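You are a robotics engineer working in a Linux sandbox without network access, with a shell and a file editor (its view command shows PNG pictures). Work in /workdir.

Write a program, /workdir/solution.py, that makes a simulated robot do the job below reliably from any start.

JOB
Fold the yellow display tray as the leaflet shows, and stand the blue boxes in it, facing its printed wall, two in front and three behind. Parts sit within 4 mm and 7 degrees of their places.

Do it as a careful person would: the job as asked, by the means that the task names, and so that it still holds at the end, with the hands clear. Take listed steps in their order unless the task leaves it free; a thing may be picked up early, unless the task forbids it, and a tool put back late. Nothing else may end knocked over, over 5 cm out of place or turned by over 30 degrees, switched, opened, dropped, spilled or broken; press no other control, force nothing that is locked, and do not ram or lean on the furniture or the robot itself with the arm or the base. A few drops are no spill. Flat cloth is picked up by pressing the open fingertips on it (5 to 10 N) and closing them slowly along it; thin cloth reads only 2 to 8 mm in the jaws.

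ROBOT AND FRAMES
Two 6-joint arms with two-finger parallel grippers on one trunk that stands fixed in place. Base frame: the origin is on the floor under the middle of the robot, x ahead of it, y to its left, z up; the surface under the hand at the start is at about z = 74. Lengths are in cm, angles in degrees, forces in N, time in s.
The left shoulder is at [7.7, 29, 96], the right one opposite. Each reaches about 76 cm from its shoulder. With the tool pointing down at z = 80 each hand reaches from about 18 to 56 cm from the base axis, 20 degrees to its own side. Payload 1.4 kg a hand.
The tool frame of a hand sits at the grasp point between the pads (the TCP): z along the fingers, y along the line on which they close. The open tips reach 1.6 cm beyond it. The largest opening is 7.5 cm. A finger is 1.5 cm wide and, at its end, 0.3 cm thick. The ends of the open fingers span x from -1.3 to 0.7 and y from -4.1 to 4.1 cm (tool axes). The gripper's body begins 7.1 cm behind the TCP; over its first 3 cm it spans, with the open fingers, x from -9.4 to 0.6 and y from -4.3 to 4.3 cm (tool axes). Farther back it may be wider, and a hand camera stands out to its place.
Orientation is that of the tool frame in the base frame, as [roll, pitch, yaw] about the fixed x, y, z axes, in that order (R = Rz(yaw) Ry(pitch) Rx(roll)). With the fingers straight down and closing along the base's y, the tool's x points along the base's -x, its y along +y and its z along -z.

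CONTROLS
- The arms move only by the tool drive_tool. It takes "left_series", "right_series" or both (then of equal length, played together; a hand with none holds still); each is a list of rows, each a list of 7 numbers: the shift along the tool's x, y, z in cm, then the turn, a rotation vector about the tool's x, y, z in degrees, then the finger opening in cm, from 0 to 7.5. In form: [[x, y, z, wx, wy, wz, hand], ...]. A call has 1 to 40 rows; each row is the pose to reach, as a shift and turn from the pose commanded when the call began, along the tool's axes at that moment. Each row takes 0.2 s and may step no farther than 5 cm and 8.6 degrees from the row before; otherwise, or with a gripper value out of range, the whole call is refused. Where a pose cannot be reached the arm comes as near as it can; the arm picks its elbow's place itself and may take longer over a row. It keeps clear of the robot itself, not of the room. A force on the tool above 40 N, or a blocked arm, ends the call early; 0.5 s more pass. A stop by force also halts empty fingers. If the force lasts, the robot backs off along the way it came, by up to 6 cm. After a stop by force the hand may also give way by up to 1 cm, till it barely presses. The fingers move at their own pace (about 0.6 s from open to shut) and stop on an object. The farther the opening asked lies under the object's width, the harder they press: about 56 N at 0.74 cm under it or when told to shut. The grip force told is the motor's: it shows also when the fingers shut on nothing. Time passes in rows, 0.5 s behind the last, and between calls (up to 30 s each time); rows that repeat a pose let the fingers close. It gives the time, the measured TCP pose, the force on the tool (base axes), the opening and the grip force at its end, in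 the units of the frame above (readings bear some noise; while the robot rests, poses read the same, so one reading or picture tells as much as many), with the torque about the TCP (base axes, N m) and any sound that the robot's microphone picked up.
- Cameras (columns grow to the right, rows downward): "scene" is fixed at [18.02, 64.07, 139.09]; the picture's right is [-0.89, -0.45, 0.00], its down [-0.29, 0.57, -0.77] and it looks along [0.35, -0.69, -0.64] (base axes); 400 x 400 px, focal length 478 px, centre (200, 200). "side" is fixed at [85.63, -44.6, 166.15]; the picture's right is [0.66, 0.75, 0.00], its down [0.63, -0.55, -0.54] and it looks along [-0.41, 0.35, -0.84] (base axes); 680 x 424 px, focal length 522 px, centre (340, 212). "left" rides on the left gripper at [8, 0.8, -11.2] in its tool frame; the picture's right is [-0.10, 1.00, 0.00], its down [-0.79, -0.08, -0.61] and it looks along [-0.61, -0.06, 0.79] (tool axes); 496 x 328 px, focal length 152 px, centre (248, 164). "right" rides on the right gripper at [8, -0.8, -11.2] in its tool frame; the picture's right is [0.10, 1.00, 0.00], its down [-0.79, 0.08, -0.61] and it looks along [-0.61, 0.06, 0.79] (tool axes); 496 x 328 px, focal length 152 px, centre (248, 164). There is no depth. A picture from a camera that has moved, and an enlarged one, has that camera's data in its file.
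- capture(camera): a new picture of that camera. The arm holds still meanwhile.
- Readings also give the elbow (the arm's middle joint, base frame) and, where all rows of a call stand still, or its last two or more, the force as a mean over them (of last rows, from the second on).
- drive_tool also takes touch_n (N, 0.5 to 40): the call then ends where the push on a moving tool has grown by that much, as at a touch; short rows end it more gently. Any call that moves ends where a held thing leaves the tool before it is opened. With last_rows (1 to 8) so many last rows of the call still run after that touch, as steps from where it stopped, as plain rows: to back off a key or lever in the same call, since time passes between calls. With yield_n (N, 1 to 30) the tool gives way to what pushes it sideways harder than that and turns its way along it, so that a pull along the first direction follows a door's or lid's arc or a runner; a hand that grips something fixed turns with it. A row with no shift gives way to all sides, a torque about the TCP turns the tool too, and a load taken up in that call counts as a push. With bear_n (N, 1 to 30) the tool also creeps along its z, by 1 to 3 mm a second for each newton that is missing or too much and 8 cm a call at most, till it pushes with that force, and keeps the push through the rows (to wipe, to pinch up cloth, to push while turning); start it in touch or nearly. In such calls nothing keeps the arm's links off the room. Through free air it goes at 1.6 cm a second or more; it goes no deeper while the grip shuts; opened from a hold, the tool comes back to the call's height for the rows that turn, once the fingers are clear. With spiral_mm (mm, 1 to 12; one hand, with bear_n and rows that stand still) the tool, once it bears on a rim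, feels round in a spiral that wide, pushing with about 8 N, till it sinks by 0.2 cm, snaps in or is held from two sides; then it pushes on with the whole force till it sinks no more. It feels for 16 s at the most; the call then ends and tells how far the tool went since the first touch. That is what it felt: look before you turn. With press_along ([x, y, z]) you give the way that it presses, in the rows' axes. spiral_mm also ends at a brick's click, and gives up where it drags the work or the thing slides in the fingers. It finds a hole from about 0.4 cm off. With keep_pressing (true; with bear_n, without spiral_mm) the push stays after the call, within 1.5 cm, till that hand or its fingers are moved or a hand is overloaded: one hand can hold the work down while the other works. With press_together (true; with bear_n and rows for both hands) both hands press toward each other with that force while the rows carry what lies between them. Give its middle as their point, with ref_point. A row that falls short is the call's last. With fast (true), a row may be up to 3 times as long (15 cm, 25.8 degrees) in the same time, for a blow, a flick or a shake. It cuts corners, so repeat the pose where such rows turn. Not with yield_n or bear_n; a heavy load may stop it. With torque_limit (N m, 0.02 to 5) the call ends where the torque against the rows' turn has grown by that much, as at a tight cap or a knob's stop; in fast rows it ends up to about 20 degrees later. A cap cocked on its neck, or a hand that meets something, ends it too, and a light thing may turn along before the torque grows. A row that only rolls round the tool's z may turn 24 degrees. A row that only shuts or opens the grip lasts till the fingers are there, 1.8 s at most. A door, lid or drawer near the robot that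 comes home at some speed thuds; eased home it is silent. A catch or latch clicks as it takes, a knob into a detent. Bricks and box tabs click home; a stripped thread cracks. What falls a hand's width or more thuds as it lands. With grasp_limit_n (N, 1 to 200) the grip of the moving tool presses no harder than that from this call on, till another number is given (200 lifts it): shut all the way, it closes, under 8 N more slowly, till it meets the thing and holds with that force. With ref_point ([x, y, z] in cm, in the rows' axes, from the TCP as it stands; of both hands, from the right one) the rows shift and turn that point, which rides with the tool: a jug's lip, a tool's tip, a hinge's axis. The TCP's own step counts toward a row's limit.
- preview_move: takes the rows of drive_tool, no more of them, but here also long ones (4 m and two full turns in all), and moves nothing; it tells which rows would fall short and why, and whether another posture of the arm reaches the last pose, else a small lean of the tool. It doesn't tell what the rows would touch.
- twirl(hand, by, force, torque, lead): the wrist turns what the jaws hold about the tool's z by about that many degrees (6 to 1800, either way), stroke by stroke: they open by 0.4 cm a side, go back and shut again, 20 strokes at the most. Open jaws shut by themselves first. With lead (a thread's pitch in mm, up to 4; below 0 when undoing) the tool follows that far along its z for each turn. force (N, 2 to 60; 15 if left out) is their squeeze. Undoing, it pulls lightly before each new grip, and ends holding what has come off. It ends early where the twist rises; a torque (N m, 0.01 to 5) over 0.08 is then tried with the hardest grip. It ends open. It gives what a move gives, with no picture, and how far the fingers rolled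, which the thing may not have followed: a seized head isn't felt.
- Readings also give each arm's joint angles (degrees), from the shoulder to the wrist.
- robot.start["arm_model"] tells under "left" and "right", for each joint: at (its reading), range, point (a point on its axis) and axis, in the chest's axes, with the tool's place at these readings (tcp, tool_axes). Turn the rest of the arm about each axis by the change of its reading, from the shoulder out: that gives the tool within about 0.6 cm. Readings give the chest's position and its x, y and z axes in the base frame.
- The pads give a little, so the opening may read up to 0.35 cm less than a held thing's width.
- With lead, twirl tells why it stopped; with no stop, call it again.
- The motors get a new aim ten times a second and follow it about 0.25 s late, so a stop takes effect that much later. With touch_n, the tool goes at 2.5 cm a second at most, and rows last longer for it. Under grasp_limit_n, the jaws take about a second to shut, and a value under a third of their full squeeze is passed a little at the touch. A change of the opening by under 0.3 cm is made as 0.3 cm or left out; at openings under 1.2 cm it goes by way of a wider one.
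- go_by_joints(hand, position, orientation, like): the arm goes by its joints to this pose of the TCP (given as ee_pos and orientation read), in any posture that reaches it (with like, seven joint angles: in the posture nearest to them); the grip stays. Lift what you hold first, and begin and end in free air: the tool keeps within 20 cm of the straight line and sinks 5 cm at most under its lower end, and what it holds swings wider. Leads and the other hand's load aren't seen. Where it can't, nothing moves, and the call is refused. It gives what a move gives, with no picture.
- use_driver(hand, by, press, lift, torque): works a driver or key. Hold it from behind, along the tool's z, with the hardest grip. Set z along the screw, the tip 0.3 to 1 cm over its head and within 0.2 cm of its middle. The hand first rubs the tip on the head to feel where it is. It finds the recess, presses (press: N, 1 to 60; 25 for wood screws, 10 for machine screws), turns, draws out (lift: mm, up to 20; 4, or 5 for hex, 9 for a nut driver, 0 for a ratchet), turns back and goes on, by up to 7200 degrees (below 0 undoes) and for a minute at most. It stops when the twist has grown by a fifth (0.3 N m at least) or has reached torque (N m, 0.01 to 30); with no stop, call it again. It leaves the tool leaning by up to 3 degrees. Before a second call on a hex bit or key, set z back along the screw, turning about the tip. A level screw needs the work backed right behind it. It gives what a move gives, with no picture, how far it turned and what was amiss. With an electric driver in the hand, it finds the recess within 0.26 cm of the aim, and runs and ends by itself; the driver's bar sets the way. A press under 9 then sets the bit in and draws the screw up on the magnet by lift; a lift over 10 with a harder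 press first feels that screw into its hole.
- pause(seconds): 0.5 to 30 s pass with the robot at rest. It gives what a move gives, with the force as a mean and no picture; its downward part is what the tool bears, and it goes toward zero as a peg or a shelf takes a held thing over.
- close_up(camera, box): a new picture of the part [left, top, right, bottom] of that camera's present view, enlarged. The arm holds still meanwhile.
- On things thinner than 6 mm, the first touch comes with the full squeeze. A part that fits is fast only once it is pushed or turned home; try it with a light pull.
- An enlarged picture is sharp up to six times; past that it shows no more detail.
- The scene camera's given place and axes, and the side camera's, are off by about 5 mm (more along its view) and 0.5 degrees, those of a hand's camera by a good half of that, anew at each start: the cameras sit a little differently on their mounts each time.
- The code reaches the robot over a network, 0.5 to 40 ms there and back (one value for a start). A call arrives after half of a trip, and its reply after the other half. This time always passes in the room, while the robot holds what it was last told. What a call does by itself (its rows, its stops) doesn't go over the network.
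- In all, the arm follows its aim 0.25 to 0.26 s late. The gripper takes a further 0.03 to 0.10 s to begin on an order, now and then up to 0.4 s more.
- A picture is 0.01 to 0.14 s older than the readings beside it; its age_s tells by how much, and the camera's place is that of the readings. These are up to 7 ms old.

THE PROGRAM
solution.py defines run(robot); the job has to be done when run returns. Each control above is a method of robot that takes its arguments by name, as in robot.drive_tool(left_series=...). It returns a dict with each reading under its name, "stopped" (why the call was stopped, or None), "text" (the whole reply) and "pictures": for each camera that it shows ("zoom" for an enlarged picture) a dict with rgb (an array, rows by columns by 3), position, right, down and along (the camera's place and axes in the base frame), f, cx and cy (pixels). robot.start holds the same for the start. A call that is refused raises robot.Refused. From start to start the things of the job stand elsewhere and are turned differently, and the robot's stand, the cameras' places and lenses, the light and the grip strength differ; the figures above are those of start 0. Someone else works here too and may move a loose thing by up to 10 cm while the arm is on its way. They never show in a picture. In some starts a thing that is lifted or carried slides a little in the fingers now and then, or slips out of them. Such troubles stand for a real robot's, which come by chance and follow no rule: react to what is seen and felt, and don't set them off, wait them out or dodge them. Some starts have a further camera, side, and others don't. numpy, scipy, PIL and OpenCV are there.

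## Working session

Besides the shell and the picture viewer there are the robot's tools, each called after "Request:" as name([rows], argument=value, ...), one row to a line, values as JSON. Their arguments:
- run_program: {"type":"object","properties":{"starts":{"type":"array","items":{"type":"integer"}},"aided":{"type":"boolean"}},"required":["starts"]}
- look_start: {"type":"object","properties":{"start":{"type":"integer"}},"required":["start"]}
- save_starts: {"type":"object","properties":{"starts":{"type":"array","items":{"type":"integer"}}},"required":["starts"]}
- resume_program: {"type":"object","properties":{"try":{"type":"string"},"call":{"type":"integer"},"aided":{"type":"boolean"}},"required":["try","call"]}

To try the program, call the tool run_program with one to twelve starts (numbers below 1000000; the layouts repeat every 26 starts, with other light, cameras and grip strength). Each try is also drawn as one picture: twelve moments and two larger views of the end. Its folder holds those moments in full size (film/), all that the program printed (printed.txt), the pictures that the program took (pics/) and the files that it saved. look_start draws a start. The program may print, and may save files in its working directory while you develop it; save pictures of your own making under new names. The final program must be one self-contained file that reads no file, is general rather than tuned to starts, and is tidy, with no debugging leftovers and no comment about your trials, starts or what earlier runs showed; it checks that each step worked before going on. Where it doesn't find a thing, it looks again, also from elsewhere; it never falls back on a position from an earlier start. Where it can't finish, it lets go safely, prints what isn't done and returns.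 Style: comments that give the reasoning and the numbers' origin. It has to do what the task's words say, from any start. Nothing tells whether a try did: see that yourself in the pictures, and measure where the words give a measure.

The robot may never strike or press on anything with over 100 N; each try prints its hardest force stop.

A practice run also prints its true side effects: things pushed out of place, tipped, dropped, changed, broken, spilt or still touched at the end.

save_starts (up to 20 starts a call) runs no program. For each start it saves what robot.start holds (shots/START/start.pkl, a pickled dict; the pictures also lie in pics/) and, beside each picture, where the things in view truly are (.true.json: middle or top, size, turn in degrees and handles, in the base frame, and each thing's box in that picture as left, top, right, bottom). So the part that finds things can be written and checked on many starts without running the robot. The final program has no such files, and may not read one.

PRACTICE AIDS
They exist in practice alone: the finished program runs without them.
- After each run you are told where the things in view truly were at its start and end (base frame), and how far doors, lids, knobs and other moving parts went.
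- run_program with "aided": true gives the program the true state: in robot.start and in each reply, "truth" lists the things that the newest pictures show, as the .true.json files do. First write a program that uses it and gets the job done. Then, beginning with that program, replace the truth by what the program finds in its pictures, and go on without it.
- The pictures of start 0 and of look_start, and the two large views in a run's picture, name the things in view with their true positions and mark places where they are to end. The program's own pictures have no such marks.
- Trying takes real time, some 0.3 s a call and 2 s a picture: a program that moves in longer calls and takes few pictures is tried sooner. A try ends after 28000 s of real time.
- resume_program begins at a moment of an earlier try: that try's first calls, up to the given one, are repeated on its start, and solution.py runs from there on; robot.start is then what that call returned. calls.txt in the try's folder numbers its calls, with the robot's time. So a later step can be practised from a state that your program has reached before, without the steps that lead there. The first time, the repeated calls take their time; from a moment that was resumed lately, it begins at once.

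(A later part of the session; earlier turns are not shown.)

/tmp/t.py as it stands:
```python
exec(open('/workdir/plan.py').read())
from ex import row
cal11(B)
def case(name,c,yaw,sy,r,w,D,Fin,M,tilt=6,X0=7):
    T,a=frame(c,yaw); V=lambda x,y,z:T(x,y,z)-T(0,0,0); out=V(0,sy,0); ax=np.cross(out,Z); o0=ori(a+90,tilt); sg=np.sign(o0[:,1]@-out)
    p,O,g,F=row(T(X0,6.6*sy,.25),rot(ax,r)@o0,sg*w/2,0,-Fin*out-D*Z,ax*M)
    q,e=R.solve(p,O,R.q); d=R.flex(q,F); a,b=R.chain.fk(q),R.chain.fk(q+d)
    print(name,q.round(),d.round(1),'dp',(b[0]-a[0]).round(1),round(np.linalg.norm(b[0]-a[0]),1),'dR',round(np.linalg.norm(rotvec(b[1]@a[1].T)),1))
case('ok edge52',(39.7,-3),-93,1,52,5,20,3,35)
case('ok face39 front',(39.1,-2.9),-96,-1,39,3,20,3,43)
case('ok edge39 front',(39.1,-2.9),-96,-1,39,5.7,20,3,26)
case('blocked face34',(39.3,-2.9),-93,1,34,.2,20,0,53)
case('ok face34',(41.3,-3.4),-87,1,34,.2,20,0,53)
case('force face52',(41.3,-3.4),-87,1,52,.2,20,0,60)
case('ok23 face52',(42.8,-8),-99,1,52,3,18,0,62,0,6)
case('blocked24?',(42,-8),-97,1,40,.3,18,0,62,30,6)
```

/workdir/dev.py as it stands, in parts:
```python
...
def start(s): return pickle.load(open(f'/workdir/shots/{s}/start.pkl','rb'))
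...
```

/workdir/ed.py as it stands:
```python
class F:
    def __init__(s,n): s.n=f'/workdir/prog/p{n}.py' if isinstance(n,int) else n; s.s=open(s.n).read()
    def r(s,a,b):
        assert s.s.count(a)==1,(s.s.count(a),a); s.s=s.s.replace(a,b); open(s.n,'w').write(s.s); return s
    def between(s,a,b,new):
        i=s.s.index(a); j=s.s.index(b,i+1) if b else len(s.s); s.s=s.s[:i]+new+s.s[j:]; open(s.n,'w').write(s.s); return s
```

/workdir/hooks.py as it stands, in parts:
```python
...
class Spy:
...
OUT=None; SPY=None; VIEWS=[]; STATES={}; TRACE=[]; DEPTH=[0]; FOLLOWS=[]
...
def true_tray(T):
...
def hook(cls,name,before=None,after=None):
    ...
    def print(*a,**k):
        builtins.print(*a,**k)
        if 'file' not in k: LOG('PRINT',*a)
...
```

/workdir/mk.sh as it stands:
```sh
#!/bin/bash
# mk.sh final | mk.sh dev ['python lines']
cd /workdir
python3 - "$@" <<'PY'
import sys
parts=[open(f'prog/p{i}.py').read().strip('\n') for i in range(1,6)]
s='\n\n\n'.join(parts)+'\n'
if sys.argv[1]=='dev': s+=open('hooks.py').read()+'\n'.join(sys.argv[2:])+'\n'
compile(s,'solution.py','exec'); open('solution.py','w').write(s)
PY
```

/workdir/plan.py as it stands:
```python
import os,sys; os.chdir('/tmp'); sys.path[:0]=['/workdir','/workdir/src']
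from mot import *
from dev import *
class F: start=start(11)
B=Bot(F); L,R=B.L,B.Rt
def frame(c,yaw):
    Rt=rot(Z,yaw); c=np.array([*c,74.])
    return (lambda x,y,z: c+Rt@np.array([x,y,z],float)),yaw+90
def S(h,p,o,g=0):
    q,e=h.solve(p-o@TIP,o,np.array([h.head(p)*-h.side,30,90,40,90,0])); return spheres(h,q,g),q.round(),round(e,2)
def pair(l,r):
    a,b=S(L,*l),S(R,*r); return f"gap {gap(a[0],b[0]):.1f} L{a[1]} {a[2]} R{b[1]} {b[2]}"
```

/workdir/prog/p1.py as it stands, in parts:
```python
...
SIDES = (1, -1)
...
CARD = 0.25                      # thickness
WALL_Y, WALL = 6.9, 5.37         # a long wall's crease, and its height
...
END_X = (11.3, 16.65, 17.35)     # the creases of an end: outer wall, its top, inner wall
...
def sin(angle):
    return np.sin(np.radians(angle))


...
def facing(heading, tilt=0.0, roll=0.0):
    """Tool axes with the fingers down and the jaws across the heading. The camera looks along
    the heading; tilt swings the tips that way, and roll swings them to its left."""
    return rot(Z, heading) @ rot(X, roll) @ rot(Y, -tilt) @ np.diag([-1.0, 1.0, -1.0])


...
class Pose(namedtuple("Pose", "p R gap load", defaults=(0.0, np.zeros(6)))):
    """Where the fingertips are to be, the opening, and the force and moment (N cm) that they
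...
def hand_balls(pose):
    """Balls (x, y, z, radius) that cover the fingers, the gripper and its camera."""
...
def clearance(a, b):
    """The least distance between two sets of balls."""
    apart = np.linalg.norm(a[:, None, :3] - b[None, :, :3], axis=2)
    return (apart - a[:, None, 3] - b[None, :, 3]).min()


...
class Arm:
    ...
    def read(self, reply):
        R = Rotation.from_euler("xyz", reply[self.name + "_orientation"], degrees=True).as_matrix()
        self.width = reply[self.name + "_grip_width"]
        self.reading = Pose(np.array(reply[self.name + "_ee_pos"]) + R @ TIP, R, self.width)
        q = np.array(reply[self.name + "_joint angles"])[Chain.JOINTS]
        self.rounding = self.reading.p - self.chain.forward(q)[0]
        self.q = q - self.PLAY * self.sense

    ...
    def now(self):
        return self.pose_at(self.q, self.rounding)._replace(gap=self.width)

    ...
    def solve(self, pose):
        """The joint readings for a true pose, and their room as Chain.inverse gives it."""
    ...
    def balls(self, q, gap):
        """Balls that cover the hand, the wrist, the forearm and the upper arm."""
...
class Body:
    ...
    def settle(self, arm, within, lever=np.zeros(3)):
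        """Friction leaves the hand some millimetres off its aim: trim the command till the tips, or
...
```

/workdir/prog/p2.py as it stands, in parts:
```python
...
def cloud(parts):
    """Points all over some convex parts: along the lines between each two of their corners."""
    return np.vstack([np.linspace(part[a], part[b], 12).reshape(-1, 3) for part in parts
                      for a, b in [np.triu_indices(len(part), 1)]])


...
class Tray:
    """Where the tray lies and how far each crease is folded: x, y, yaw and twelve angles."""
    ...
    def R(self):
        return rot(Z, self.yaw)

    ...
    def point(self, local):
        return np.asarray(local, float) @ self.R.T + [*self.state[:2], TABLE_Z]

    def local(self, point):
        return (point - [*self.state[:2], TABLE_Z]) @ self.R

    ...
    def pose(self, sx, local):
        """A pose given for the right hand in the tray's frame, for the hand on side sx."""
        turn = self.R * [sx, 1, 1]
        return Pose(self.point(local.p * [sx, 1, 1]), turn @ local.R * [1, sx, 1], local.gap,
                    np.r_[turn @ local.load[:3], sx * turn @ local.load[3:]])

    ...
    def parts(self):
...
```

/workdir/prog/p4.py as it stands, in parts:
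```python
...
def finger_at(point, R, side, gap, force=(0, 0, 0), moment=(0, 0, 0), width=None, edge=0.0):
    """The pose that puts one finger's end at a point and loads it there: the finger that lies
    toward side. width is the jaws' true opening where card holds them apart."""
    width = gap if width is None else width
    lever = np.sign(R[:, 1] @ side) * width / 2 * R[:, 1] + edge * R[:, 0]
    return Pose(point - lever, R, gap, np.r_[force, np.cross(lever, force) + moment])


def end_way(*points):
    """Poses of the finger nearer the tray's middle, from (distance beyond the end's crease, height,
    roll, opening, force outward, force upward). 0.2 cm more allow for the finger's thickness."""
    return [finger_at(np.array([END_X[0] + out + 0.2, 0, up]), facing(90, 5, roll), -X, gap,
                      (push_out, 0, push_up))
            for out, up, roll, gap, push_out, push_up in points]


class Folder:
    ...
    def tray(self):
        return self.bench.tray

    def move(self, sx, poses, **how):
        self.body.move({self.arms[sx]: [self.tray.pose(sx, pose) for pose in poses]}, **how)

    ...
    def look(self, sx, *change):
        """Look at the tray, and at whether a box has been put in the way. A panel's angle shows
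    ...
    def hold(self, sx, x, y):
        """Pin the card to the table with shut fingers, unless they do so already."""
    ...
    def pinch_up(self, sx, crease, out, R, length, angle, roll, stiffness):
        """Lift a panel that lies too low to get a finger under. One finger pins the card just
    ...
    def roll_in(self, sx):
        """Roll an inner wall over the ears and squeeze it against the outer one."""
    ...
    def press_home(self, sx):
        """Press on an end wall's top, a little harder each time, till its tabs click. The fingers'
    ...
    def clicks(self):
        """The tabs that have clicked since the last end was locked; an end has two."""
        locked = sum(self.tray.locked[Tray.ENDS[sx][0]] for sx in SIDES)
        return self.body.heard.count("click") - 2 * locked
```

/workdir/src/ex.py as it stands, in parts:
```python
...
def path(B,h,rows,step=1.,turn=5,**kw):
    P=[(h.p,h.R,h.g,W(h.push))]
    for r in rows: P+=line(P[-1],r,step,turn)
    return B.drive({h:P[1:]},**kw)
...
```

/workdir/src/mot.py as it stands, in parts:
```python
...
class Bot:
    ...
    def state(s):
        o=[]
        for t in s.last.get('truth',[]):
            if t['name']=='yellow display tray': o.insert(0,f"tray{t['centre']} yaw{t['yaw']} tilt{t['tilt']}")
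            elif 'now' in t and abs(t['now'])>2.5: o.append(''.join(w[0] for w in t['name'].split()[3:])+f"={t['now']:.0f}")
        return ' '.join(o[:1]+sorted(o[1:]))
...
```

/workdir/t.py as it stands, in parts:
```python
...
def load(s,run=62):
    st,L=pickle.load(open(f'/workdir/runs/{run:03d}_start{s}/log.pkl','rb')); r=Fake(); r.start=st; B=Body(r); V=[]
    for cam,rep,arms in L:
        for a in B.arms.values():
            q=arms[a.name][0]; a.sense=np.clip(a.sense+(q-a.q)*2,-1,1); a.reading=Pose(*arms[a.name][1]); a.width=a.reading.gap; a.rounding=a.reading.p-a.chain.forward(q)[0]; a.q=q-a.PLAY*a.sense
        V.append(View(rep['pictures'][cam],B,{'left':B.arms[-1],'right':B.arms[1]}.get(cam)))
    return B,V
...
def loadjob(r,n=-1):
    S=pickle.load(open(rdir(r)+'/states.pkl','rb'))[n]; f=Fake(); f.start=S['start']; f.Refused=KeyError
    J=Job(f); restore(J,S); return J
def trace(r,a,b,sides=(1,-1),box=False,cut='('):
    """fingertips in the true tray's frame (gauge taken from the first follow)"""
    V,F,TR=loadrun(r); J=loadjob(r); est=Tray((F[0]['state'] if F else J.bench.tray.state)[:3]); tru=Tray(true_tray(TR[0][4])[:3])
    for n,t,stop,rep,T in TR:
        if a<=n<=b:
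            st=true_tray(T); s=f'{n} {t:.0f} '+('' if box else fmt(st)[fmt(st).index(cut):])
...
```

```bash
cd /workdir; export OMP_NUM_THREADS=1 OPENBLAS_NUM_THREADS=1; awk '$1>=60 && $1<=241' runs/076_start15/out.txt | grep -E "see|true" | cut -c1-110 | awk '!/true/ || NR<9'; echo; awk '$1>=360' runs/076_start16/out.txt | cut -c1-110 | head -32; python3 -c "
from t import *
trace('076_start16',369,422,sides=(1,),cut='E')" | sed 's/ L [-0-9]* [-0-9]* [-0-9]*//' | cut -c1-110
```

```text
 128   222    v35 see  (36.9 -1.5 -94.7) W 0 0 E 0 0 0 0 R 0 0 23 L 0 0 0 | d [-1.1 -0.4 -0.7]
 139   247    v37 see  (37.0 -1.4 -94.9) W 0 0 E 0 0 0 0 R 0 0 23 L 0 0 19 | d [-1.  -0.1 -0.9]
 139   247        true (38.0 -1.3 -94.0) W - 0 E - 0 0 0 R -0 -0 21 L -0 0 10
 153   278    v39 see  (36.9 -1.6 -94.9) W 0 -1 E 0 0 0 0 R 0 0 23 L 0 0 19 | d [-1.1 -0.3 -0.9]
 153   278        true (38.0 -1.3 -94.0) W 0 0 E - - 0 0 R 0 -0 21 L 0 0 10
 164   303    v41 see  (36.9 -1.6 -94.9) W 0 6 E 0 0 0 0 R 0 0 23 L 0 0 19 | d [-1.1 -0.3 -0.9]
 164   303        true (38.0 -1.3 -94.0) W 0 6 E - - 0 0 R 0 -0 21 L 0 0 10
 190   352    v47 see  (36.6 -1.6 -96.5) W 0 14 E 0 0 0 0 R 0 0 23 L 0 0 19 | d [-1.  -0.3 -0.5]
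 194   358    v49 see  (36.6 -1.6 -96.6) W 0 14 E 0 0 0 0 R 0 0 23 L 0 0 19 | d [-1.  -0.3 -0.6]
 198   363    v51 see  (36.6 -1.6 -96.5) W 0 14 E 0 0 0 0 R 0 0 23 L 0 0 19 | d [-1.  -0.3 -0.5]
 212   393    v53 see  (36.2 -1.6 -98.2) W 0 33 E 0 0 0 0 R 0 0 23 L 0 0 19 | d [-1.1 -0.3 -0.2]
 225   422    v55 see  (35.8 -1.8 -99.1) W 0 69 E 0 0 0 0 R 0 0 23 L 0 0 19 | d [-1.1 -0.3 -0.1]
 240   444    v57 see  (35.6 -1.9 -100.5) W 0 87 E 0 -33 0 -29 R 0 0 23 L 0 0 19 | d [-1.  -0.3 -0.5]

 364   713    v71 see  (36.1 -1.4 -96.0) W 91 88 E 85 84 84 84 R 0 0 21 L 0 0 20 | d [-0.9  0.8  2. ]
 364   713 close_end 1
 384   759    v73 see  (36.2 -1.1 -96.0) W 91 88 E 85 84 84 84 R 93 75 105 L 0 0 20 | d [-0.9  0.8  2. ]
 384   759 press_home 1
 398   778    v75 see  (36.1 -1.1 -96.2) W 91 88 E 85 84 84 84 R 51 75 28 L 0 0 20 | d [-1.   0.8  1.8]
 398   778        true (37.1 -1.9 -98.0) W 87 87 E - - 84 84 R 51 48 64 L 0 0 20
 398   778 close_end 1
 409   803    v77 see  (36.1 -1.2 -96.6) W 91 88 E 85 84 84 84 R 92 75 105 L 0 0 20 | d [-0.9  0.8  1.4]
 409   803 press_home 1
 423   822    v79 see  (36.1 -1.2 -96.6) W 91 88 E 85 84 84 84 R 51 75 42 L 0 0 20 | d [-0.9  0.8  1.4]
 423   822        true (37.0 -2.0 -98.0) W 87 88 E - - 84 84 R 51 49 64 L 1 0 20
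 423   822 close_end 1
 435   848    v81 see  (36.0 -1.2 -96.5) W 91 88 E 85 84 84 84 R 52 76 28 L 0 0 20 | d [-1.   0.7  1.5]
 435   848        true (37.0 -1.9 -98.0) W 87 88 E - 86 84 84 R - 38 70 L 0 0 20
 435   848 close_end 1
 447   876    v83 see  (36.1 -1.3 -96.4) W 91 88 E 85 84 84 84 R 54 76 25 L 0 0 20 | d [-0.9  0.5  1.6]
 447   876        true (37.0 -1.8 -98.0) W 92 87 E - 85 84 84 R - 32 74 L 0 0 20
 447   876 close_end 1
 458   903    v85 see  (36.0 -1.3 -96.7) W 91 88 E 85 84 84 84 R 54 73 28 L 0 0 20 | d [-0.9  0.5  1.3]
 458   903        true (36.9 -1.8 -98.0) W 92 88 E - 86 84 84 R - 32 74 L 1 0 20
 458   903 PRINT Not done: locking an end wall and all after it: it did not hold
 458   903 LET GO
 462   915 END cpu 40
369 724 E 84 84 85 84 R - - 20 | [15.2 14.3 14.5] w0.00 F[-4  0  0] 
370 729 E - - 85 84 R -0 1 20 | [24.2  0.1 11.6] w0.00 F[ 3 -1  1] 
371 730 E - - 85 84 R -0 1 20 | [24.2  0.   2.4] w0.00 F[0 1 2] 
372 738 E 84 84 84 84 R 42 4 23 | [18.2 -0.5  3.9] w4.64 F[ 1 -1  1] 
373 740 E 87 85 84 84 R 63 4 23 | [16.  -0.4  5.3] w4.62 F[-1 -1 -3] 
374 740 E 88 87 84 84 R 72 4 23 | [14.8 -0.4  5.6] w4.62 F[ 2 -2 -2] 
375 741 E 89 88 84 84 R 80 4 23 | [13.8 -0.2  5.8] w4.62 F[ 0 -2  0] 
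376 742 E 93 92 84 84 R 91 25 40 | [11.7 -0.2  5.1] w4.62 F[-5 -6  7] 
377 745 E 89 90 84 84 R 88 92 46 | [ 9.6 -0.1  2.4] w3.74 F[-2 -2  3] 
378 749 E 90 90 84 84 R 90 72 108 | [10.9 -0.1  1.9] w0.88 F[-4 -3 12] 
379 751 E 90 90 84 84 R 90 72 108 | [10.8  0.   2.1] w0.88 F[-1 -1 -2] 
380 754 E 90 - 84 84 R 90 70 109 | [11.8 -0.1 12. ] w3.49 F[-1  0 -2] 
381 756 E - - 84 84 R 90 70 109 | [17.4 -1.6 14.2] w0.00 F[2 2 0] 
383 759 E - 90 84 84 R - 70 109 | [15.6 14.1 14.4] w0.00 F[-4  0  0] 
385 762 E 90 - 84 84 R 90 70 109 | [11.2 -0.2 11.6] w1.50 F[-1 -1  2] 
386 762 E 90 90 84 84 R 90 70 108 | [11.  -0.   9.5] w1.50 F[3 2 1] 
387 764 E 85 84 84 84 R 51 49 64 | [11.  -0.1  6.2] w1.50 F[ 0 -2  2] 
388 765 E 85 84 84 84 R 50 52 69 | [10.9 -0.1  5.6] w1.50 F[1 0 5] 
389 766 E 85 85 84 84 R 50 52 69 | [10.9 -0.1  5.5] w1.50 F[ 1  1 11] 
390 767 E 85 85 84 84 R 50 51 70 | [11.  -0.   5.4] w1.50 F[-1  3 16] 
391 768 E 85 85 84 84 R 50 49 72 | [11.  -0.1  5.4] w1.50 F[-1  3 19] 
392 769 E 85 85 84 84 R 51 48 74 | [11.  -0.1  5.3] w1.50 F[-1  2 21] 
393 772 E 86 86 84 84 R 51 48 74 | [10.8 -0.1  5.6] w1.50 F[4 2 1] 
394 773 E 85 85 84 84 R - 48 64 | [10.9 -0.1 11.4] w1.50 F[-1 -1 -3] 
395 775 E - 85 84 84 R - 48 64 | [15.5 14.3 14.2] w0.00 F[4 1 0] 
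397 778 E - - 84 84 R 51 48 64 | [17.1 -1.6 14.4] w0.00 F[3 0 0] 
399 782 E - - 84 84 R 51 48 64 | [20.  -0.3 11.3] w7.00 F[-1  1  0] 
400 783 E 85 - 84 84 R 51 48 64 | [20.  -0.1  6.8] w7.00 F[0 1 2] 
401 786 E 88 88 84 84 R 76 48 64 | [ 9.9 -0.1  5.5] w5.81 F[-6 -3  2] 
402 789 E 89 89 84 84 R 86 60 87 | [10.  -0.1  2.1] w3.77 F[-2 -2  1] 
403 793 E 90 90 84 84 R 90 71 109 | [10.8 -0.2  1.6] w0.88 F[-4 -4  9] 
404 795 E 90 90 84 84 R 90 71 109 | [10.9 -0.1  1.7] w0.88 F[-1 -1  1] 
405 798 E 90 - 84 84 R 90 70 109 | [11.4 -0.  12.1] w3.49 F[ 0  0 -2] 
406 800 E - - 84 84 R 90 70 109 | [17.1 -1.6 14.3] w0.00 F[1 2 1] 
408 803 E - 90 84 84 R - 70 109 | [15.4 14.2 14.5] w0.00 F[-4  0  0] 
410 806 E 85 - 84 84 R 52 49 64 | [11.5 -0.4 11.4] w1.50 F[0 0 1] 
411 806 E 85 86 84 84 R 52 49 64 | [11.2 -0.2  9.5] w1.50 F[3 2 0] 
412 808 E 85 86 84 84 R 52 49 64 | [11.  -0.2  6.4] w1.50 F[2 0 1] 
413 809 E 85 86 84 84 R 51 53 69 | [11.  -0.3  5.5] w1.50 F[1 0 6] 
414 810 E 85 86 84 84 R 51 53 69 | [10.9 -0.3  5.5] w1.50 F[-4 -3 10] 
415 811 E 86 86 84 84 R 51 53 69 | [11.1 -0.2  5.4] w1.50 F[-3  1 14] 
416 812 E 86 86 84 84 R 51 51 70 | [11.1 -0.2  5.4] w1.50 F[-2  1 17] 
417 813 E 86 86 84 84 R 51 50 72 | [11.  -0.3  5.3] w1.50 F[-4  0 21] 
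418 816 E 86 86 84 84 R 52 50 72 | [10.9 -0.3  5.6] w1.50 F[ 0 -1  2] 
419 817 E 85 - 84 84 R 51 49 64 | [11.1 -0.3 11.6] w1.50 F[-1  0 -3] 
420 819 E - 86 84 84 R - 49 64 | [15.4 14.  14.3] w0.00 F[5 2 0] 
422 822 E - - 84 84 R 51 49 64 | [17.  -1.7 14.3] w0.00 F[3 0 1] 
```

```bash
cd /workdir; export OMP_NUM_THREADS=1 OPENBLAS_NUM_THREADS=1; python3 -c "
from t import *
trace('076_start16',425,431,sides=(1,),cut='E')" | sed 's/ L [-0-9]* [-0-9]* [-0-9]*//' | cut -c1-110;  python3 -c "
from t import *
trace('076_start20',403,428,sides=(-1,),cut='E')" | sed 's/ R [-0-9]* [-0-9]* [-0-9]*//' | cut -c1-110; cat > t17.py <<'E'
"""every end closure of some runs: angles after each call"""
from t import *
import re
for pat in sys.argv[1:]:
  for d in sorted(glob.glob(f'runs/{pat}*')):
    r=d[5:]; VV,F,TR=pickle.load(open(d+'/views.pkl','rb')); J=loadjob(r); est=Tray(F[0]['state'][:3]); tru=Tray(true_tray(TR[0][4])[:3])
    for m in re.finditer(r'(\d+) +\d+ close_end (-?1)',open(d+'/out.txt').read()):
        n,sx=int(m[1]),int(m[2]); arm=J.bench.arms[sx]; s=[]
        for k,t,stop,rep,T in TR:
            w=rep[arm.name+'_grip_width']
            if n<k<n+18 and (abs(w-4.6)<.1 or abs(w-3.75)<.1 or .5<w<1.4 and len(s)<7):
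                st=true_tray(T); arm.sense*=0; arm.read(rep); h=arm.now
                f=min((Tray(st[:3]).local(tru.point(est.local(h.p+h.R[:,1]*w/2*q)))*[sx,1,1] for q in SIDES),key=lambda p:p[0])
                s.append('/'.join('-' if np.isnan(a) else f'{a:.0f}' for a in st[Tray.ENDS[sx]])+(f'@{f[0]-11.5:.1f},{f[2]:.1f}' if len(s) in(3,4) else ''))
        if len(s)>5: print(r[:3],r[9:],sx,*s[:1],*s[3:])
E
python3 t17.py 075 076
```

```text
425 827 E 85 - 84 84 R 51 49 64 | [19.8 -0.3  6.8] w7.00 F[3 0 1] 
426 830 E 88 88 84 84 R 76 49 64 | [ 9.8 -0.   5.5] w5.80 F[-1 -2  1] 
427 833 E 89 104 84 84 R 82 40 86 | [10.  -0.1  4.1] w3.64 F[ 0 -1  0] stopped in row 8 (right hand): the held
428 834 E 89 104 84 84 R 86 36 93 | [ 9.8 -0.1  3.8] w3.64 F[-2 -3 12] 
429 838 E 90 90 84 84 R 90 62 117 | [10.9 -0.2  2.7] w0.88 F[-4 -4 18] 
430 840 E 90 90 84 84 R 90 62 117 | [10.9 -0.1  2.9] w0.88 F[ 0 -2 -1] 
431 843 E 85 - 84 84 R 52 38 70 | [11.3 -0.2 11.9] w3.49 F[ 0  0 -2] 
403 800 E 90 90 - - L 0 0 34 | [-24.2  -0.    2.3] w0.00 F[0 0 2] 
404 808 E 90 90 85 84 L 41 3 40 | [-18.   -0.    3.8] w4.63 F[0 1 3] 
405 809 E 90 90 87 87 L 62 3 40 | [-16.   -0.1   4.8] w4.63 F[ 4  2 -2] 
406 810 E 90 90 88 88 L 73 3 40 | [-14.7  -0.2   5.2] w4.63 F[ 4  2 -1] 
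407 811 E 90 90 89 89 L 82 3 40 | [-13.6  -0.2   5.4] w4.63 F[ 0  2 -1] 
408 812 E 90 90 90 90 L 91 15 58 | [-12.   -0.3   5.1] w4.62 F[-1  7  5] 
409 815 E 90 90 89 89 L 88 14 127 | [-9.8  0.   1.6] w3.68 F[-4  1  1] 
410 820 E 90 90 90 90 L 90 59 121 | [-10.9  -0.    0.9] w0.90 F[-2  5  9] 
411 822 E 90 90 90 90 L 90 59 121 | [-11.    0.1   0.9] w0.89 F[ 4 -2  5] 
412 826 E 90 90 86 - L - 31 71 | [-11.2  -0.2  11.4] w3.49 F[-1  1 -2] 
413 828 E 90 90 - - L 52 31 71 | [-16.9  -1.6  13.8] w0.00 F[ 1 -2  0] 
415 830 E 90 90 - 86 L - 31 71 | [-15.2  14.2  14.2] w0.00 F[-5  2  0] 
417 836 E 90 90 - - L 52 31 71 | [-20.6  -0.2  11.2] w6.99 F[2 0 0] 
418 838 E 90 90 - - L 52 31 71 | [-20.6  -0.2   6.5] w6.99 F[1 0 2] 
419 840 E 90 90 87 87 L 62 31 71 | [-10.5  -0.5   4.8] w5.89 F[-4  2  2] 
420 843 E 90 90 149 89 L 70 10 107 | [-10.5  -0.4   3.2] w5.02 F[-5  5 10] 
421 848 E 90 90 138 89 L 67 16 104 | [-10.9  -0.4   2.8] w5.04 F[-3  4 18] 
422 850 E 90 90 138 89 L 67 16 104 | [-10.8  -0.4   3. ] w5.04 F[-1  2  0] 
423 853 E 90 90 107 88 L 47 16 104 | [-11.1  -0.3   9.5] w5.04 F[ 1 -5 -9] 
424 855 E 90 90 85 84 L 21 11 111 | [-11.5   0.3  13.9] w5.95 F[ 10 -12  -7] 
426 858 E 90 90 94 94 L 33 11 123 | [-10.2   1.4  14.3] w6.56 F[ -3 -13  -4] 
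428 862 E 90 90 67 - L - 12 70 | [-20.    0.6  16. ] w4.51 F[ 1 -2  0] stopped in row 13 (right hand): the for
075 10 1 44/2/22 83/2/22@0.5,7.0 91/28/38@-1.3,6.5 88/96/45 90/73/108
075 10 -1 42/2/24 82/2/24@0.6,7.1 90/20/44@-1.5,6.6 88/98/47 90/79/101
075 12 1 45/2/24 84/2/24@0.2,7.2 91/32/42@-1.7,6.4 88/93/46 90/74/107
075 12 -1 44/3/21 81/3/21@0.6,6.9 91/22/38@-1.3,6.4 88/98/45 90/74/106
075 3 1 44/2/24 82/2/24@0.5,7.2 91/25/43@-1.6,6.6 90/96/44 90/74/107
075 3 -1 45/2/24 84/2/24@0.4,7.0 91/29/40@-1.4,6.4 88/98/46 90/75/106
075 6 1 45/3/24 83/3/24@0.3,7.2 90/29/42@-1.5,6.4 88/94/48 90/74/106
075 6 -1 44/2/25 84/2/25@0.3,7.1 91/29/44@-1.5,6.4 88/98/47 90/74/106
076 13 1 43/5/22 81/5/22@0.5,7.1 90/24/38@-1.5,6.5 88/98/41 90/74/107
076 13 -1 46/2/24 84/2/24@0.4,6.8 91/26/39@-1.3,6.3 90/76/105 90/76/105
076 14 1 44/6/36 84/6/34@0.2,7.1 91/23/56@-1.9,6.5 90/73/107 90/73/107
076 14 -1 44/3/23 84/3/23@0.2,6.9 91/25/40@-1.6,6.4 90/76/105 90/76/105
076 16 1 42/4/23 80/4/23@0.5,7.2 91/25/40@-1.7,6.5 88/92/46 90/72/108
076 18 1 46/3/27 84/3/26@0.3,7.1 91/27/46@-1.5,6.3 88/91/48 90/74/106
076 18 -1 43/2/22 83/2/22@0.3,7.0 91/24/40@-1.6,6.5 89/98/45 90/75/105
076 20 1 45/3/24 84/3/24@0.2,7.1 92/31/42@-1.6,6.4 88/89/50 90/73/107
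076 20 -1 41/3/40 82/3/40@0.3,6.8 91/15/58@-1.4,6.4 88/14/127 90/59/121
```

```bash
cd /workdir; export OMP_NUM_THREADS=1 OPENBLAS_NUM_THREADS=1; cat > /tmp/e.py <<'E'
import sys; sys.path.insert(0,'/workdir')
from ed import F
f=F(4)
f.r('''               + [(-0.55, 2.5, 0, 0.3, 0, 0)] * 4 + [(-0.55, 1.6, -4, 0.3, 0, -10)] * 2)''','''               + [(-0.55, 2.5, 0, 0.3, 0, 0)] * 4)''')
f.r('''        self.pinch_up(sx, np.array([16.9, 0, CARD]), X, self.ACROSS, 5.6,
                      max(0, self.tray.state[inner]), 52, 35)
''','''        angle = max(0, self.tray.state[inner])
        self.pinch_up(sx, np.array([16.9, 0, CARD]), X, self.ACROSS, 5.6, angle, 52 - 0.9 * angle, 35)
''')
f.between("    def roll_in(self, sx):","    def close_end",'''    def roll_in(self, sx):
        """Roll an inner wall over the ears and squeeze it against the outer one."""
        arm = self.arms[sx]
        self.move(sx, end_way(*self.ROLL))
        self.move(sx, end_way(*self.SQUEEZE))
        caught = 0.6 < arm.width < 1.3  # three layers of card and the play between them
        if caught:
            self.lever_home(sx)
        self.body.move({arm: [arm.now._replace(gap=arm.aim.gap)] * 2})  # unload before letting go
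        height = self.tray.local(arm.now.p)[2]
        self.move(sx, end_way(*[(-2, height, 0, 3.5, 0, 0)] * 2, (-2, 12, 0, 3.5, 0, 0)))
        self.look(sx, Tray.ENDS[sx], (90, 75, 105) if caught else (50, 50, 55))

    def lever_home(self, sx):
        """Pinch the doubled wall just under its top and roll the hand inward. The outer finger
        rocks on the wall's edge, so the inner one drives the inner wall down into its slots."""
        depth, thick, grip = 1.2, 0.9, 28

        def at(roll, gap=0.0, push=0.0, up=0.0):
            tip = np.array([END_X[0] - 0.8, 0, WALL - depth - thick * sin(roll) + up])
            return finger_at(tip, facing(90, 5, -roll), -X, gap, -push * Z, -grip * depth * bool(roll) * Y,
                             gap or thick + depth * sin(roll))

        self.move(sx, [at(0, 1.6, up=-1.6)] * 2 + [at(0, 1.6)] * 2)
        self.body.settle(self.arms[sx], 0.2)
        self.move(sx, [at(0)] * 5, grip=grip)
        for roll in (5, 10, 15, 20, 25, 30):
            self.move(sx, [at(roll, push=min(18, 5 + roll))], turn=3.0)
            if self.clicks() >= 2:
                break

''')
f.r("            if self.press_home(sx):\n","            if self.clicks() >= 2 or self.press_home(sx):\n")
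F('hooks.py').r('''    global OUT,SPY,print
''','''    global OUT,SPY,print,RESUME
    if isinstance(RESUME,list):
        RESUME=min(RESUME,key=lambda c:abs(float([l for l in open(glob.glob(f'/workdir/runs/{c[0]}*')[0]+'/calls.txt') if l.split()[0]==str(c[1])][0].split()[1])-robot.start['time']))
''')
F('mock.py').r("{12:6.2,15:.25}.get(grip,.25 if a.width==.25 else 0))","{12:6.2,15:.25}.get(grip,.25 if a.width==.25 else .9*(p.gap==.3)))")
E
python3 /tmp/e.py; python3 mock.py 16 20 | cut -c1-300; head -3 runs/076_start16/calls.txt; cat > stop.py <<'E'
def _stop(*a): raise RuntimeError('dev: stop')
EXTRA.append(lambda J:hook(Job,'fill_next',_stop))
E
./mk.sh dev 'RESUME=[("076_start16",364),("076_start20",396)]' "$(cat stop.py)" 'MAXGO=1'
```

```text
16 6s 791s | r0(39,-28)>(40,-44)^3 r0(37,-17)>(24,-32)^3 SLIDE l0(48,35)>(29,32)^3 r0(48,-32)>(52,-36)^3 !close_end(1,) the arms would meet; looking again FAIL locking an end wall and all after it: the arms would meet
20 7s 783s | l0(43,24)>(56,28)^3 l42(36,17)>(62,20)^3 SLIDE r0(46,-31)>(53,-34)^3 r0(32,-29)>(28,-42)^3 !close_end(1,) the arms would meet; looking again FAIL locking an end wall and all after it: the arms would meet
1 2.2 s drive_tool
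2 4.0 s drive_tool
3 4.0 s capture
```

```bash
cd /workdir; export OMP_NUM_THREADS=1 OPENBLAS_NUM_THREADS=1; cat > /tmp/a.py <<'E'
import sys; sys.path.insert(0,'/workdir')
from t import *
J=loadjob('076_start20',396); b=J.bench; tr=b.tray; ob=cloud(tr.parts()[1:]); ob=ob[ob[:,2]>75]
for sx in (1,-1):
  for hx,hr in ((6.5,15),(7.5,15),(6.5,25),(6,30)):
    h=tr.pose(-sx,Pose(np.array([hx,-.6,.3]),facing(90,5,hr))); o=b.arms[-sx]; B=o.balls(o.solve(h)[0],0); a=b.arms[sx]; s=[]
    for roll in (0,10,15,20,25,30):
        p=tr.pose(sx,Pose(np.array([11.1,0,4.2]),facing(90,5,-roll))); q,room=a.solve(p); s.append(f'{clearance(B,a.balls(q,1)):.1f}/{room:.0f}')
    hb=hand_balls(h); print(sx,hx,hr,*s,'holder room',round(o.solve(h)[1]),'wall',(cdist(hb[:,:3],ob).min(1)-hb[:,3]).min().round(1))
E
python3 /tmp/a.py
```

```text
1 6.5 15 10.2/51 6.5/42 4.7/37 3.0/32 1.3/27 -0.1/21 holder room 63 wall 1.7
1 7.5 15 11.3/51 7.6/42 5.8/37 4.1/32 2.4/27 1.0/21 holder room 64 wall 1.1
1 6.5 25 13.0/51 10.0/42 8.2/37 6.4/32 4.8/27 3.2/21 holder room 66 wall 0.6
1 6 30 13.5/51 11.2/42 9.4/37 7.6/32 5.9/27 4.3/21 holder room 61 wall 0.2
-1 6.5 15 10.2/46 6.6/38 4.8/33 3.0/29 1.3/23 -0.3/18 holder room 59 wall 0.7
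-1 7.5 15 11.3/46 7.7/38 5.9/33 4.1/29 2.4/23 0.9/18 holder room 57 wall 0.1
-1 6.5 25 13.0/46 10.1/38 8.3/33 6.5/29 4.8/23 3.2/18 holder room 52 wall -0.5
-1 6 30 13.5/46 11.3/38 9.5/33 7.7/29 5.9/23 4.3/18 holder room 50 wall -0.7
```

```bash
cd /workdir; export OMP_NUM_THREADS=1 OPENBLAS_NUM_THREADS=1; cat > /tmp/e.py <<'E'
import sys; sys.path.insert(0,'/workdir')
from ed import F
F(4).r("def hold(self, sx, x, y):","def hold(self, sx, x, y, lean=15):").r("facing(90, 5, 15))","facing(90, 5, lean))").r("self.hold(-sx, 6.5, -0.6)","self.hold(-sx, 6.2, -0.6, 22)").r("for roll in (5, 10, 15, 20, 25, 30):","for roll in (5, 10, 15, 20, 25):")
E
python3 /tmp/e.py; python3 mock.py 16 | cut -c1-300; ./mk.sh dev 'RESUME=[("076_start16",364),("076_start20",396)]' "$(cat stop.py)" 'MAXGO=1'
```

```text
16 6s 742s | r0(39,-28)>(40,-44)^3 r0(37,-17)>(24,-32)^3 SLIDE l0(48,35)>(29,32)^3 r0(48,-32)>(52,-36)^3 END r0(24,-32)>T^9 l0(29,32)>T^7 l30(64,29)>(53,30)^3 l0(53,30)>T^12 r0(52,-36)>T^12 r0(40,-44)>T^12
```

Request:
resume_program(try="076_start16", call=364, aided=true)

```text
start 16: the program ran to its end; ended at 829 s after 65 calls; force stops 0; side effects: offer tray is still touched; offer tray right roll is still touched; picture: runs/077_start16/film.png
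truly, at the start (base frame, cm): yellow display tray middle [46.8, 4.9, 74.1], turned -76.0 degrees; cistern block box middle [48.3, 34.7, 78.1], turned -64.0 degrees; cistern block box middle [64.0, 28.7, 78.1], turned -110.0 degrees; cistern block box middle [39.4, -27.6, 78.1], turned -92.0 degrees; cistern block box middle [37.1, -17.3, 78.1], turned -60.0 degrees; cistern block box middle [47.8, -32.5, 78.1], turned 109.0 degrees; yellow display tray left inner wall middle [41.9, 24.2, 74.1], turned to 0.0 degrees (shut 90.0, open 0.0); yellow display tray left wall top middle [42.7, 21.3, 74.1], turned to 0.0 degrees (shut 90.0, open 0.0); yellow display tray left front ear middle [34.2, 16.2, 74.1], turned to 0.0 degrees (shut 90.0, open 0.0); yellow display tray right inner wall middle [51.7, -14.4, 74.1], turned to 0.0 degrees (shut 90.0, open 0.0); yellow display tray right front ear middle [41.2, -11.1, 74.1], turned to 0.0 degrees (shut 90.0, open 0.0); yellow display tray left outer wall middle [43.4, 18.5, 74.1], turned to 0.0 degrees (shut 90.0, open 0.0)
truly, at the end (base frame, cm): yellow display tray middle [37.0, -2.0, 74.1], turned -97.0 degrees; cistern block box middle [31.1, 31.8, 78.1], turned 5.0 degrees; cistern block box middle [64.0, 28.7, 78.1], turned -110.0 degrees; cistern block box middle [39.5, -45.5, 78.1], turned 155.0 degrees; cistern block box middle [51.1, -41.1, 78.1], turned 166.0 degrees; cistern block box middle [54.3, -33.5, 78.1], turned 177.0 degrees; yellow display tray right inner wall middle [35.6, -12.6, 76.9], turned to 94.6 degrees (shut 90.0, open 0.0); yellow display tray right outer wall middle [35.5, -13.3, 76.8], turned to 89.4 degrees (shut 90.0, open 0.0); yellow display tray right front ear middle [31.8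, -12.4, 76.7], turned to 89.6 degrees (shut 90.0, open 0.0); yellow display tray right wall top middle [35.6, -12.9, 79.5], turned to 84.6 degrees (shut 90.0, open 0.0); yellow display tray front wall middle [30.1, -1.1, 76.8], turned to 89.2 degrees (shut 90.0, open 0.0); yellow display tray back wall middle [43.9, -2.9, 76.8], turned to 89.2 degrees (shut 90.0, open 0.0); yellow display tray left wall top middle [38.4, 8.9, 79.5], turned to 79.3 degrees (shut 90.0, open 0.0); yellow display tray left outer wall middle [38.5, 9.3, 76.8], turned to 89.6 degrees (shut 90.0, open 0.0); yellow display tray left inner wall middle [38.4, 8.6, 77.0], turned to 99.8 degrees (shut 90.0, open 0.0); yellow display tray left front ear middle [34.6, 9.4, 76.7], turned to 89.6 degrees (shut 90.0, open 0.0)
truly, parts that move: yellow display tray left inner wall turns from 90 (shut) to 0 (open) degrees: 0 at the start, 0 to 107.8 on the way, 99.8 at the end; yellow display tray left wall top turns from 90 (shut) to 0 (open) degrees: 0 at the start, -0.1 to 98 on the way, 79.3 at the end; yellow display tray left front ear turns from 90 (shut) to 0 (open) degrees: 0 at the start, -76.9 to 162.4 on the way, 89.6 at the end; yellow display tray right inner wall turns from 90 (shut) to 0 (open) degrees: 0 at the start, 0 to 110.3 on the way, 94.6 at the end; yellow display tray right front ear turns from 90 (shut) to 0 (open) degrees: 0 at the start, -76.9 to 161.8 on the way, 89.6 at the end; yellow display tray left outer wall turns from 90 (shut) to 0 (open) degrees: 0 at the start, -0.1 to 90.6 on the way, 89.6 at the end; yellow display tray left back ear turns from 90 (shut) to 0 (open) degrees: 0 at the start, -38.6 to 154.3 on the way, 89.6 at the end; yellow display tray right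 wall top turns from 90 (shut) to 0 (open) degrees: 0 at the start, 0 to 92.3 on the way, 84.6 at the end
```

Request:
resume_program(try="076_start20", call=396, aided=true)

```text
start 20: the program ran to its end; ended at 975 s after 94 calls; force stops 2, the hardest at 40 N; side effects: offer tray left front ear is still touched; offer tray left back ear is still touched; offer tray left side is still touched; offer tray left roll is still touched; offer tray left inner is still touched; offer tray back is still touched; picture: runs/078_start20/film.png
truly, at the start (base frame, cm): yellow display tray middle [49.4, -3.8, 74.1], turned -88.0 degrees; cistern block box middle [35.8, 17.4, 78.1], turned 173.0 degrees; cistern block box middle [42.9, 24.0, 78.1], turned -79.0 degrees; cistern block box middle [32.4, -29.3, 78.1], turned -65.0 degrees; cistern block box middle [46.3, -31.2, 78.1], turned 143.0 degrees; cistern block box middle [65.9, -25.4, 78.1], turned -117.0 degrees; yellow display tray left front ear middle [39.6, 10.0, 74.1], turned to 0.0 degrees (shut 90.0, open 0.0); yellow display tray front wall middle [39.9, -4.1, 74.1], turned to 0.0 degrees (shut 90.0, open 0.0); yellow display tray left outer wall middle [49.0, 10.2, 74.1], turned to 0.0 degrees (shut 90.0, open 0.0); yellow display tray left wall top middle [48.9, 13.2, 74.1], turned to 0.0 degrees (shut 90.0, open 0.0); yellow display tray left inner wall middle [48.8, 16.1, 74.1], turned to 0.0 degrees (shut 90.0, open 0.0); yellow display tray right front ear middle [40.4, -18.1, 74.1], turned to 0.0 degrees (shut 90.0, open 0.0); yellow display tray left back ear middle [58.4, 10.6, 74.1], turned to 0.0 degrees (shut 90.0, open 0.0); yellow display tray back wall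 middle [59.0, -3.5, 74.1], turned to 0.0 degrees (shut 90.0, open 0.0); yellow display tray right outer wall middle [49.9, -17.8, 74.1], turned to 0.0 degrees (shut 90.0, open 0.0); yellow display tray right inner wall middle [50.1, -23.7, 74.1], turned to 0.0 degrees (shut 90.0, open 0.0)
truly, at the end (base frame, cm): yellow display tray middle [43.3, 1.4, 80.7], turned -137.0 degrees; cistern block box middle [62.4, 19.8, 78.1], turned -41.0 degrees; cistern block box middle [56.5, 27.6, 78.1], turned -2.0 degrees; cistern block box middle [31.7, -44.3, 78.1], turned 151.0 degrees; cistern block box middle [53.2, -34.0, 78.1], turned 175.0 degrees; cistern block box middle [65.9, -25.4, 78.1], turned -117.0 degrees; yellow display tray left outer wall middle [50.1, 7.8, 89.9], turned to 51.9 degrees (shut 90.0, open 0.0); yellow display tray left inner wall middle [49.9, 7.6, 90.5], turned to 154.2 degrees (shut 90.0, open 0.0); yellow display tray right inner wall middle [35.8, -5.6, 76.7], turned to 88.2 degrees (shut 90.0, open 0.0); yellow display tray right outer wall middle [35.4, -6.0, 76.3], turned to 89.5 degrees (shut 90.0, open 0.0); yellow display tray right wall top middle [34.5, -6.8, 78.6], turned to 91.0 degrees (shut 90.0, open 0.0); yellow display tray left wall top middle [50.1, 7.8, 92.8], turned to 23.1 degrees (shut 90.0, open 0.0); yellow display tray right back ear middle [38.2, -8.5, 76.4], turned to 89.6 degrees (shut 90.0, open 0.0); yellow display tray left back ear middle [51.4, 3.7, 89.1], turned to 90.0 degrees (shut 90.0, open 0.0); yellow display tray left front ear middle [46.1, 9.2, 88.9], turned to 93.1 degrees (shut 90.0, open 0.0); yellow display tray back wall middle [46.9, -4.7, 82.8], turned to 89.3 degrees (shut 90.0, open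 0.0)
truly, parts that move: yellow display tray left front ear turns from 90 (shut) to 0 (open) degrees: 0 at the start, -43 to 162.9 on the way, 93.1 at the end; yellow display tray front wall turns from 90 (shut) to 0 (open) degrees: 0 at the start, 0 to 151.3 on the way, 91 at the end; yellow display tray left outer wall turns from 90 (shut) to 0 (open) degrees: 0 at the start, -0.1 to 90.6 on the way, 51.9 at the end; yellow display tray left wall top turns from 90 (shut) to 0 (open) degrees: 0 at the start, -3.7 to 59.7 on the way, 23.1 at the end; yellow display tray left inner wall turns from 90 (shut) to 0 (open) degrees: 0 at the start, 0 to 154.2 on the way, 154.2 at the end; yellow display tray right front ear turns from 90 (shut) to 0 (open) degrees: 0 at the start, -43 to 162.1 on the way, 89.6 at the end; yellow display tray left back ear turns from 90 (shut) to 0 (open) degrees: 0 at the start, -39.3 to 152.9 on the way, 90 at the end; yellow display tray back wall turns from 90 (shut) to 0 (open) degrees: 0 at the start, 0 to 150.3 on the way, 89.3 at the end
locking an end wall: stopped in row 1 (right hand): the force on the tool passed its limit at 40 N (the readings are from after the stop); the commanded pose is now the measured one; looking again
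locking an end wall: stopped in row 9 (left hand): the held thing left the tool; the commanded pose is now the measured one; looking again
```

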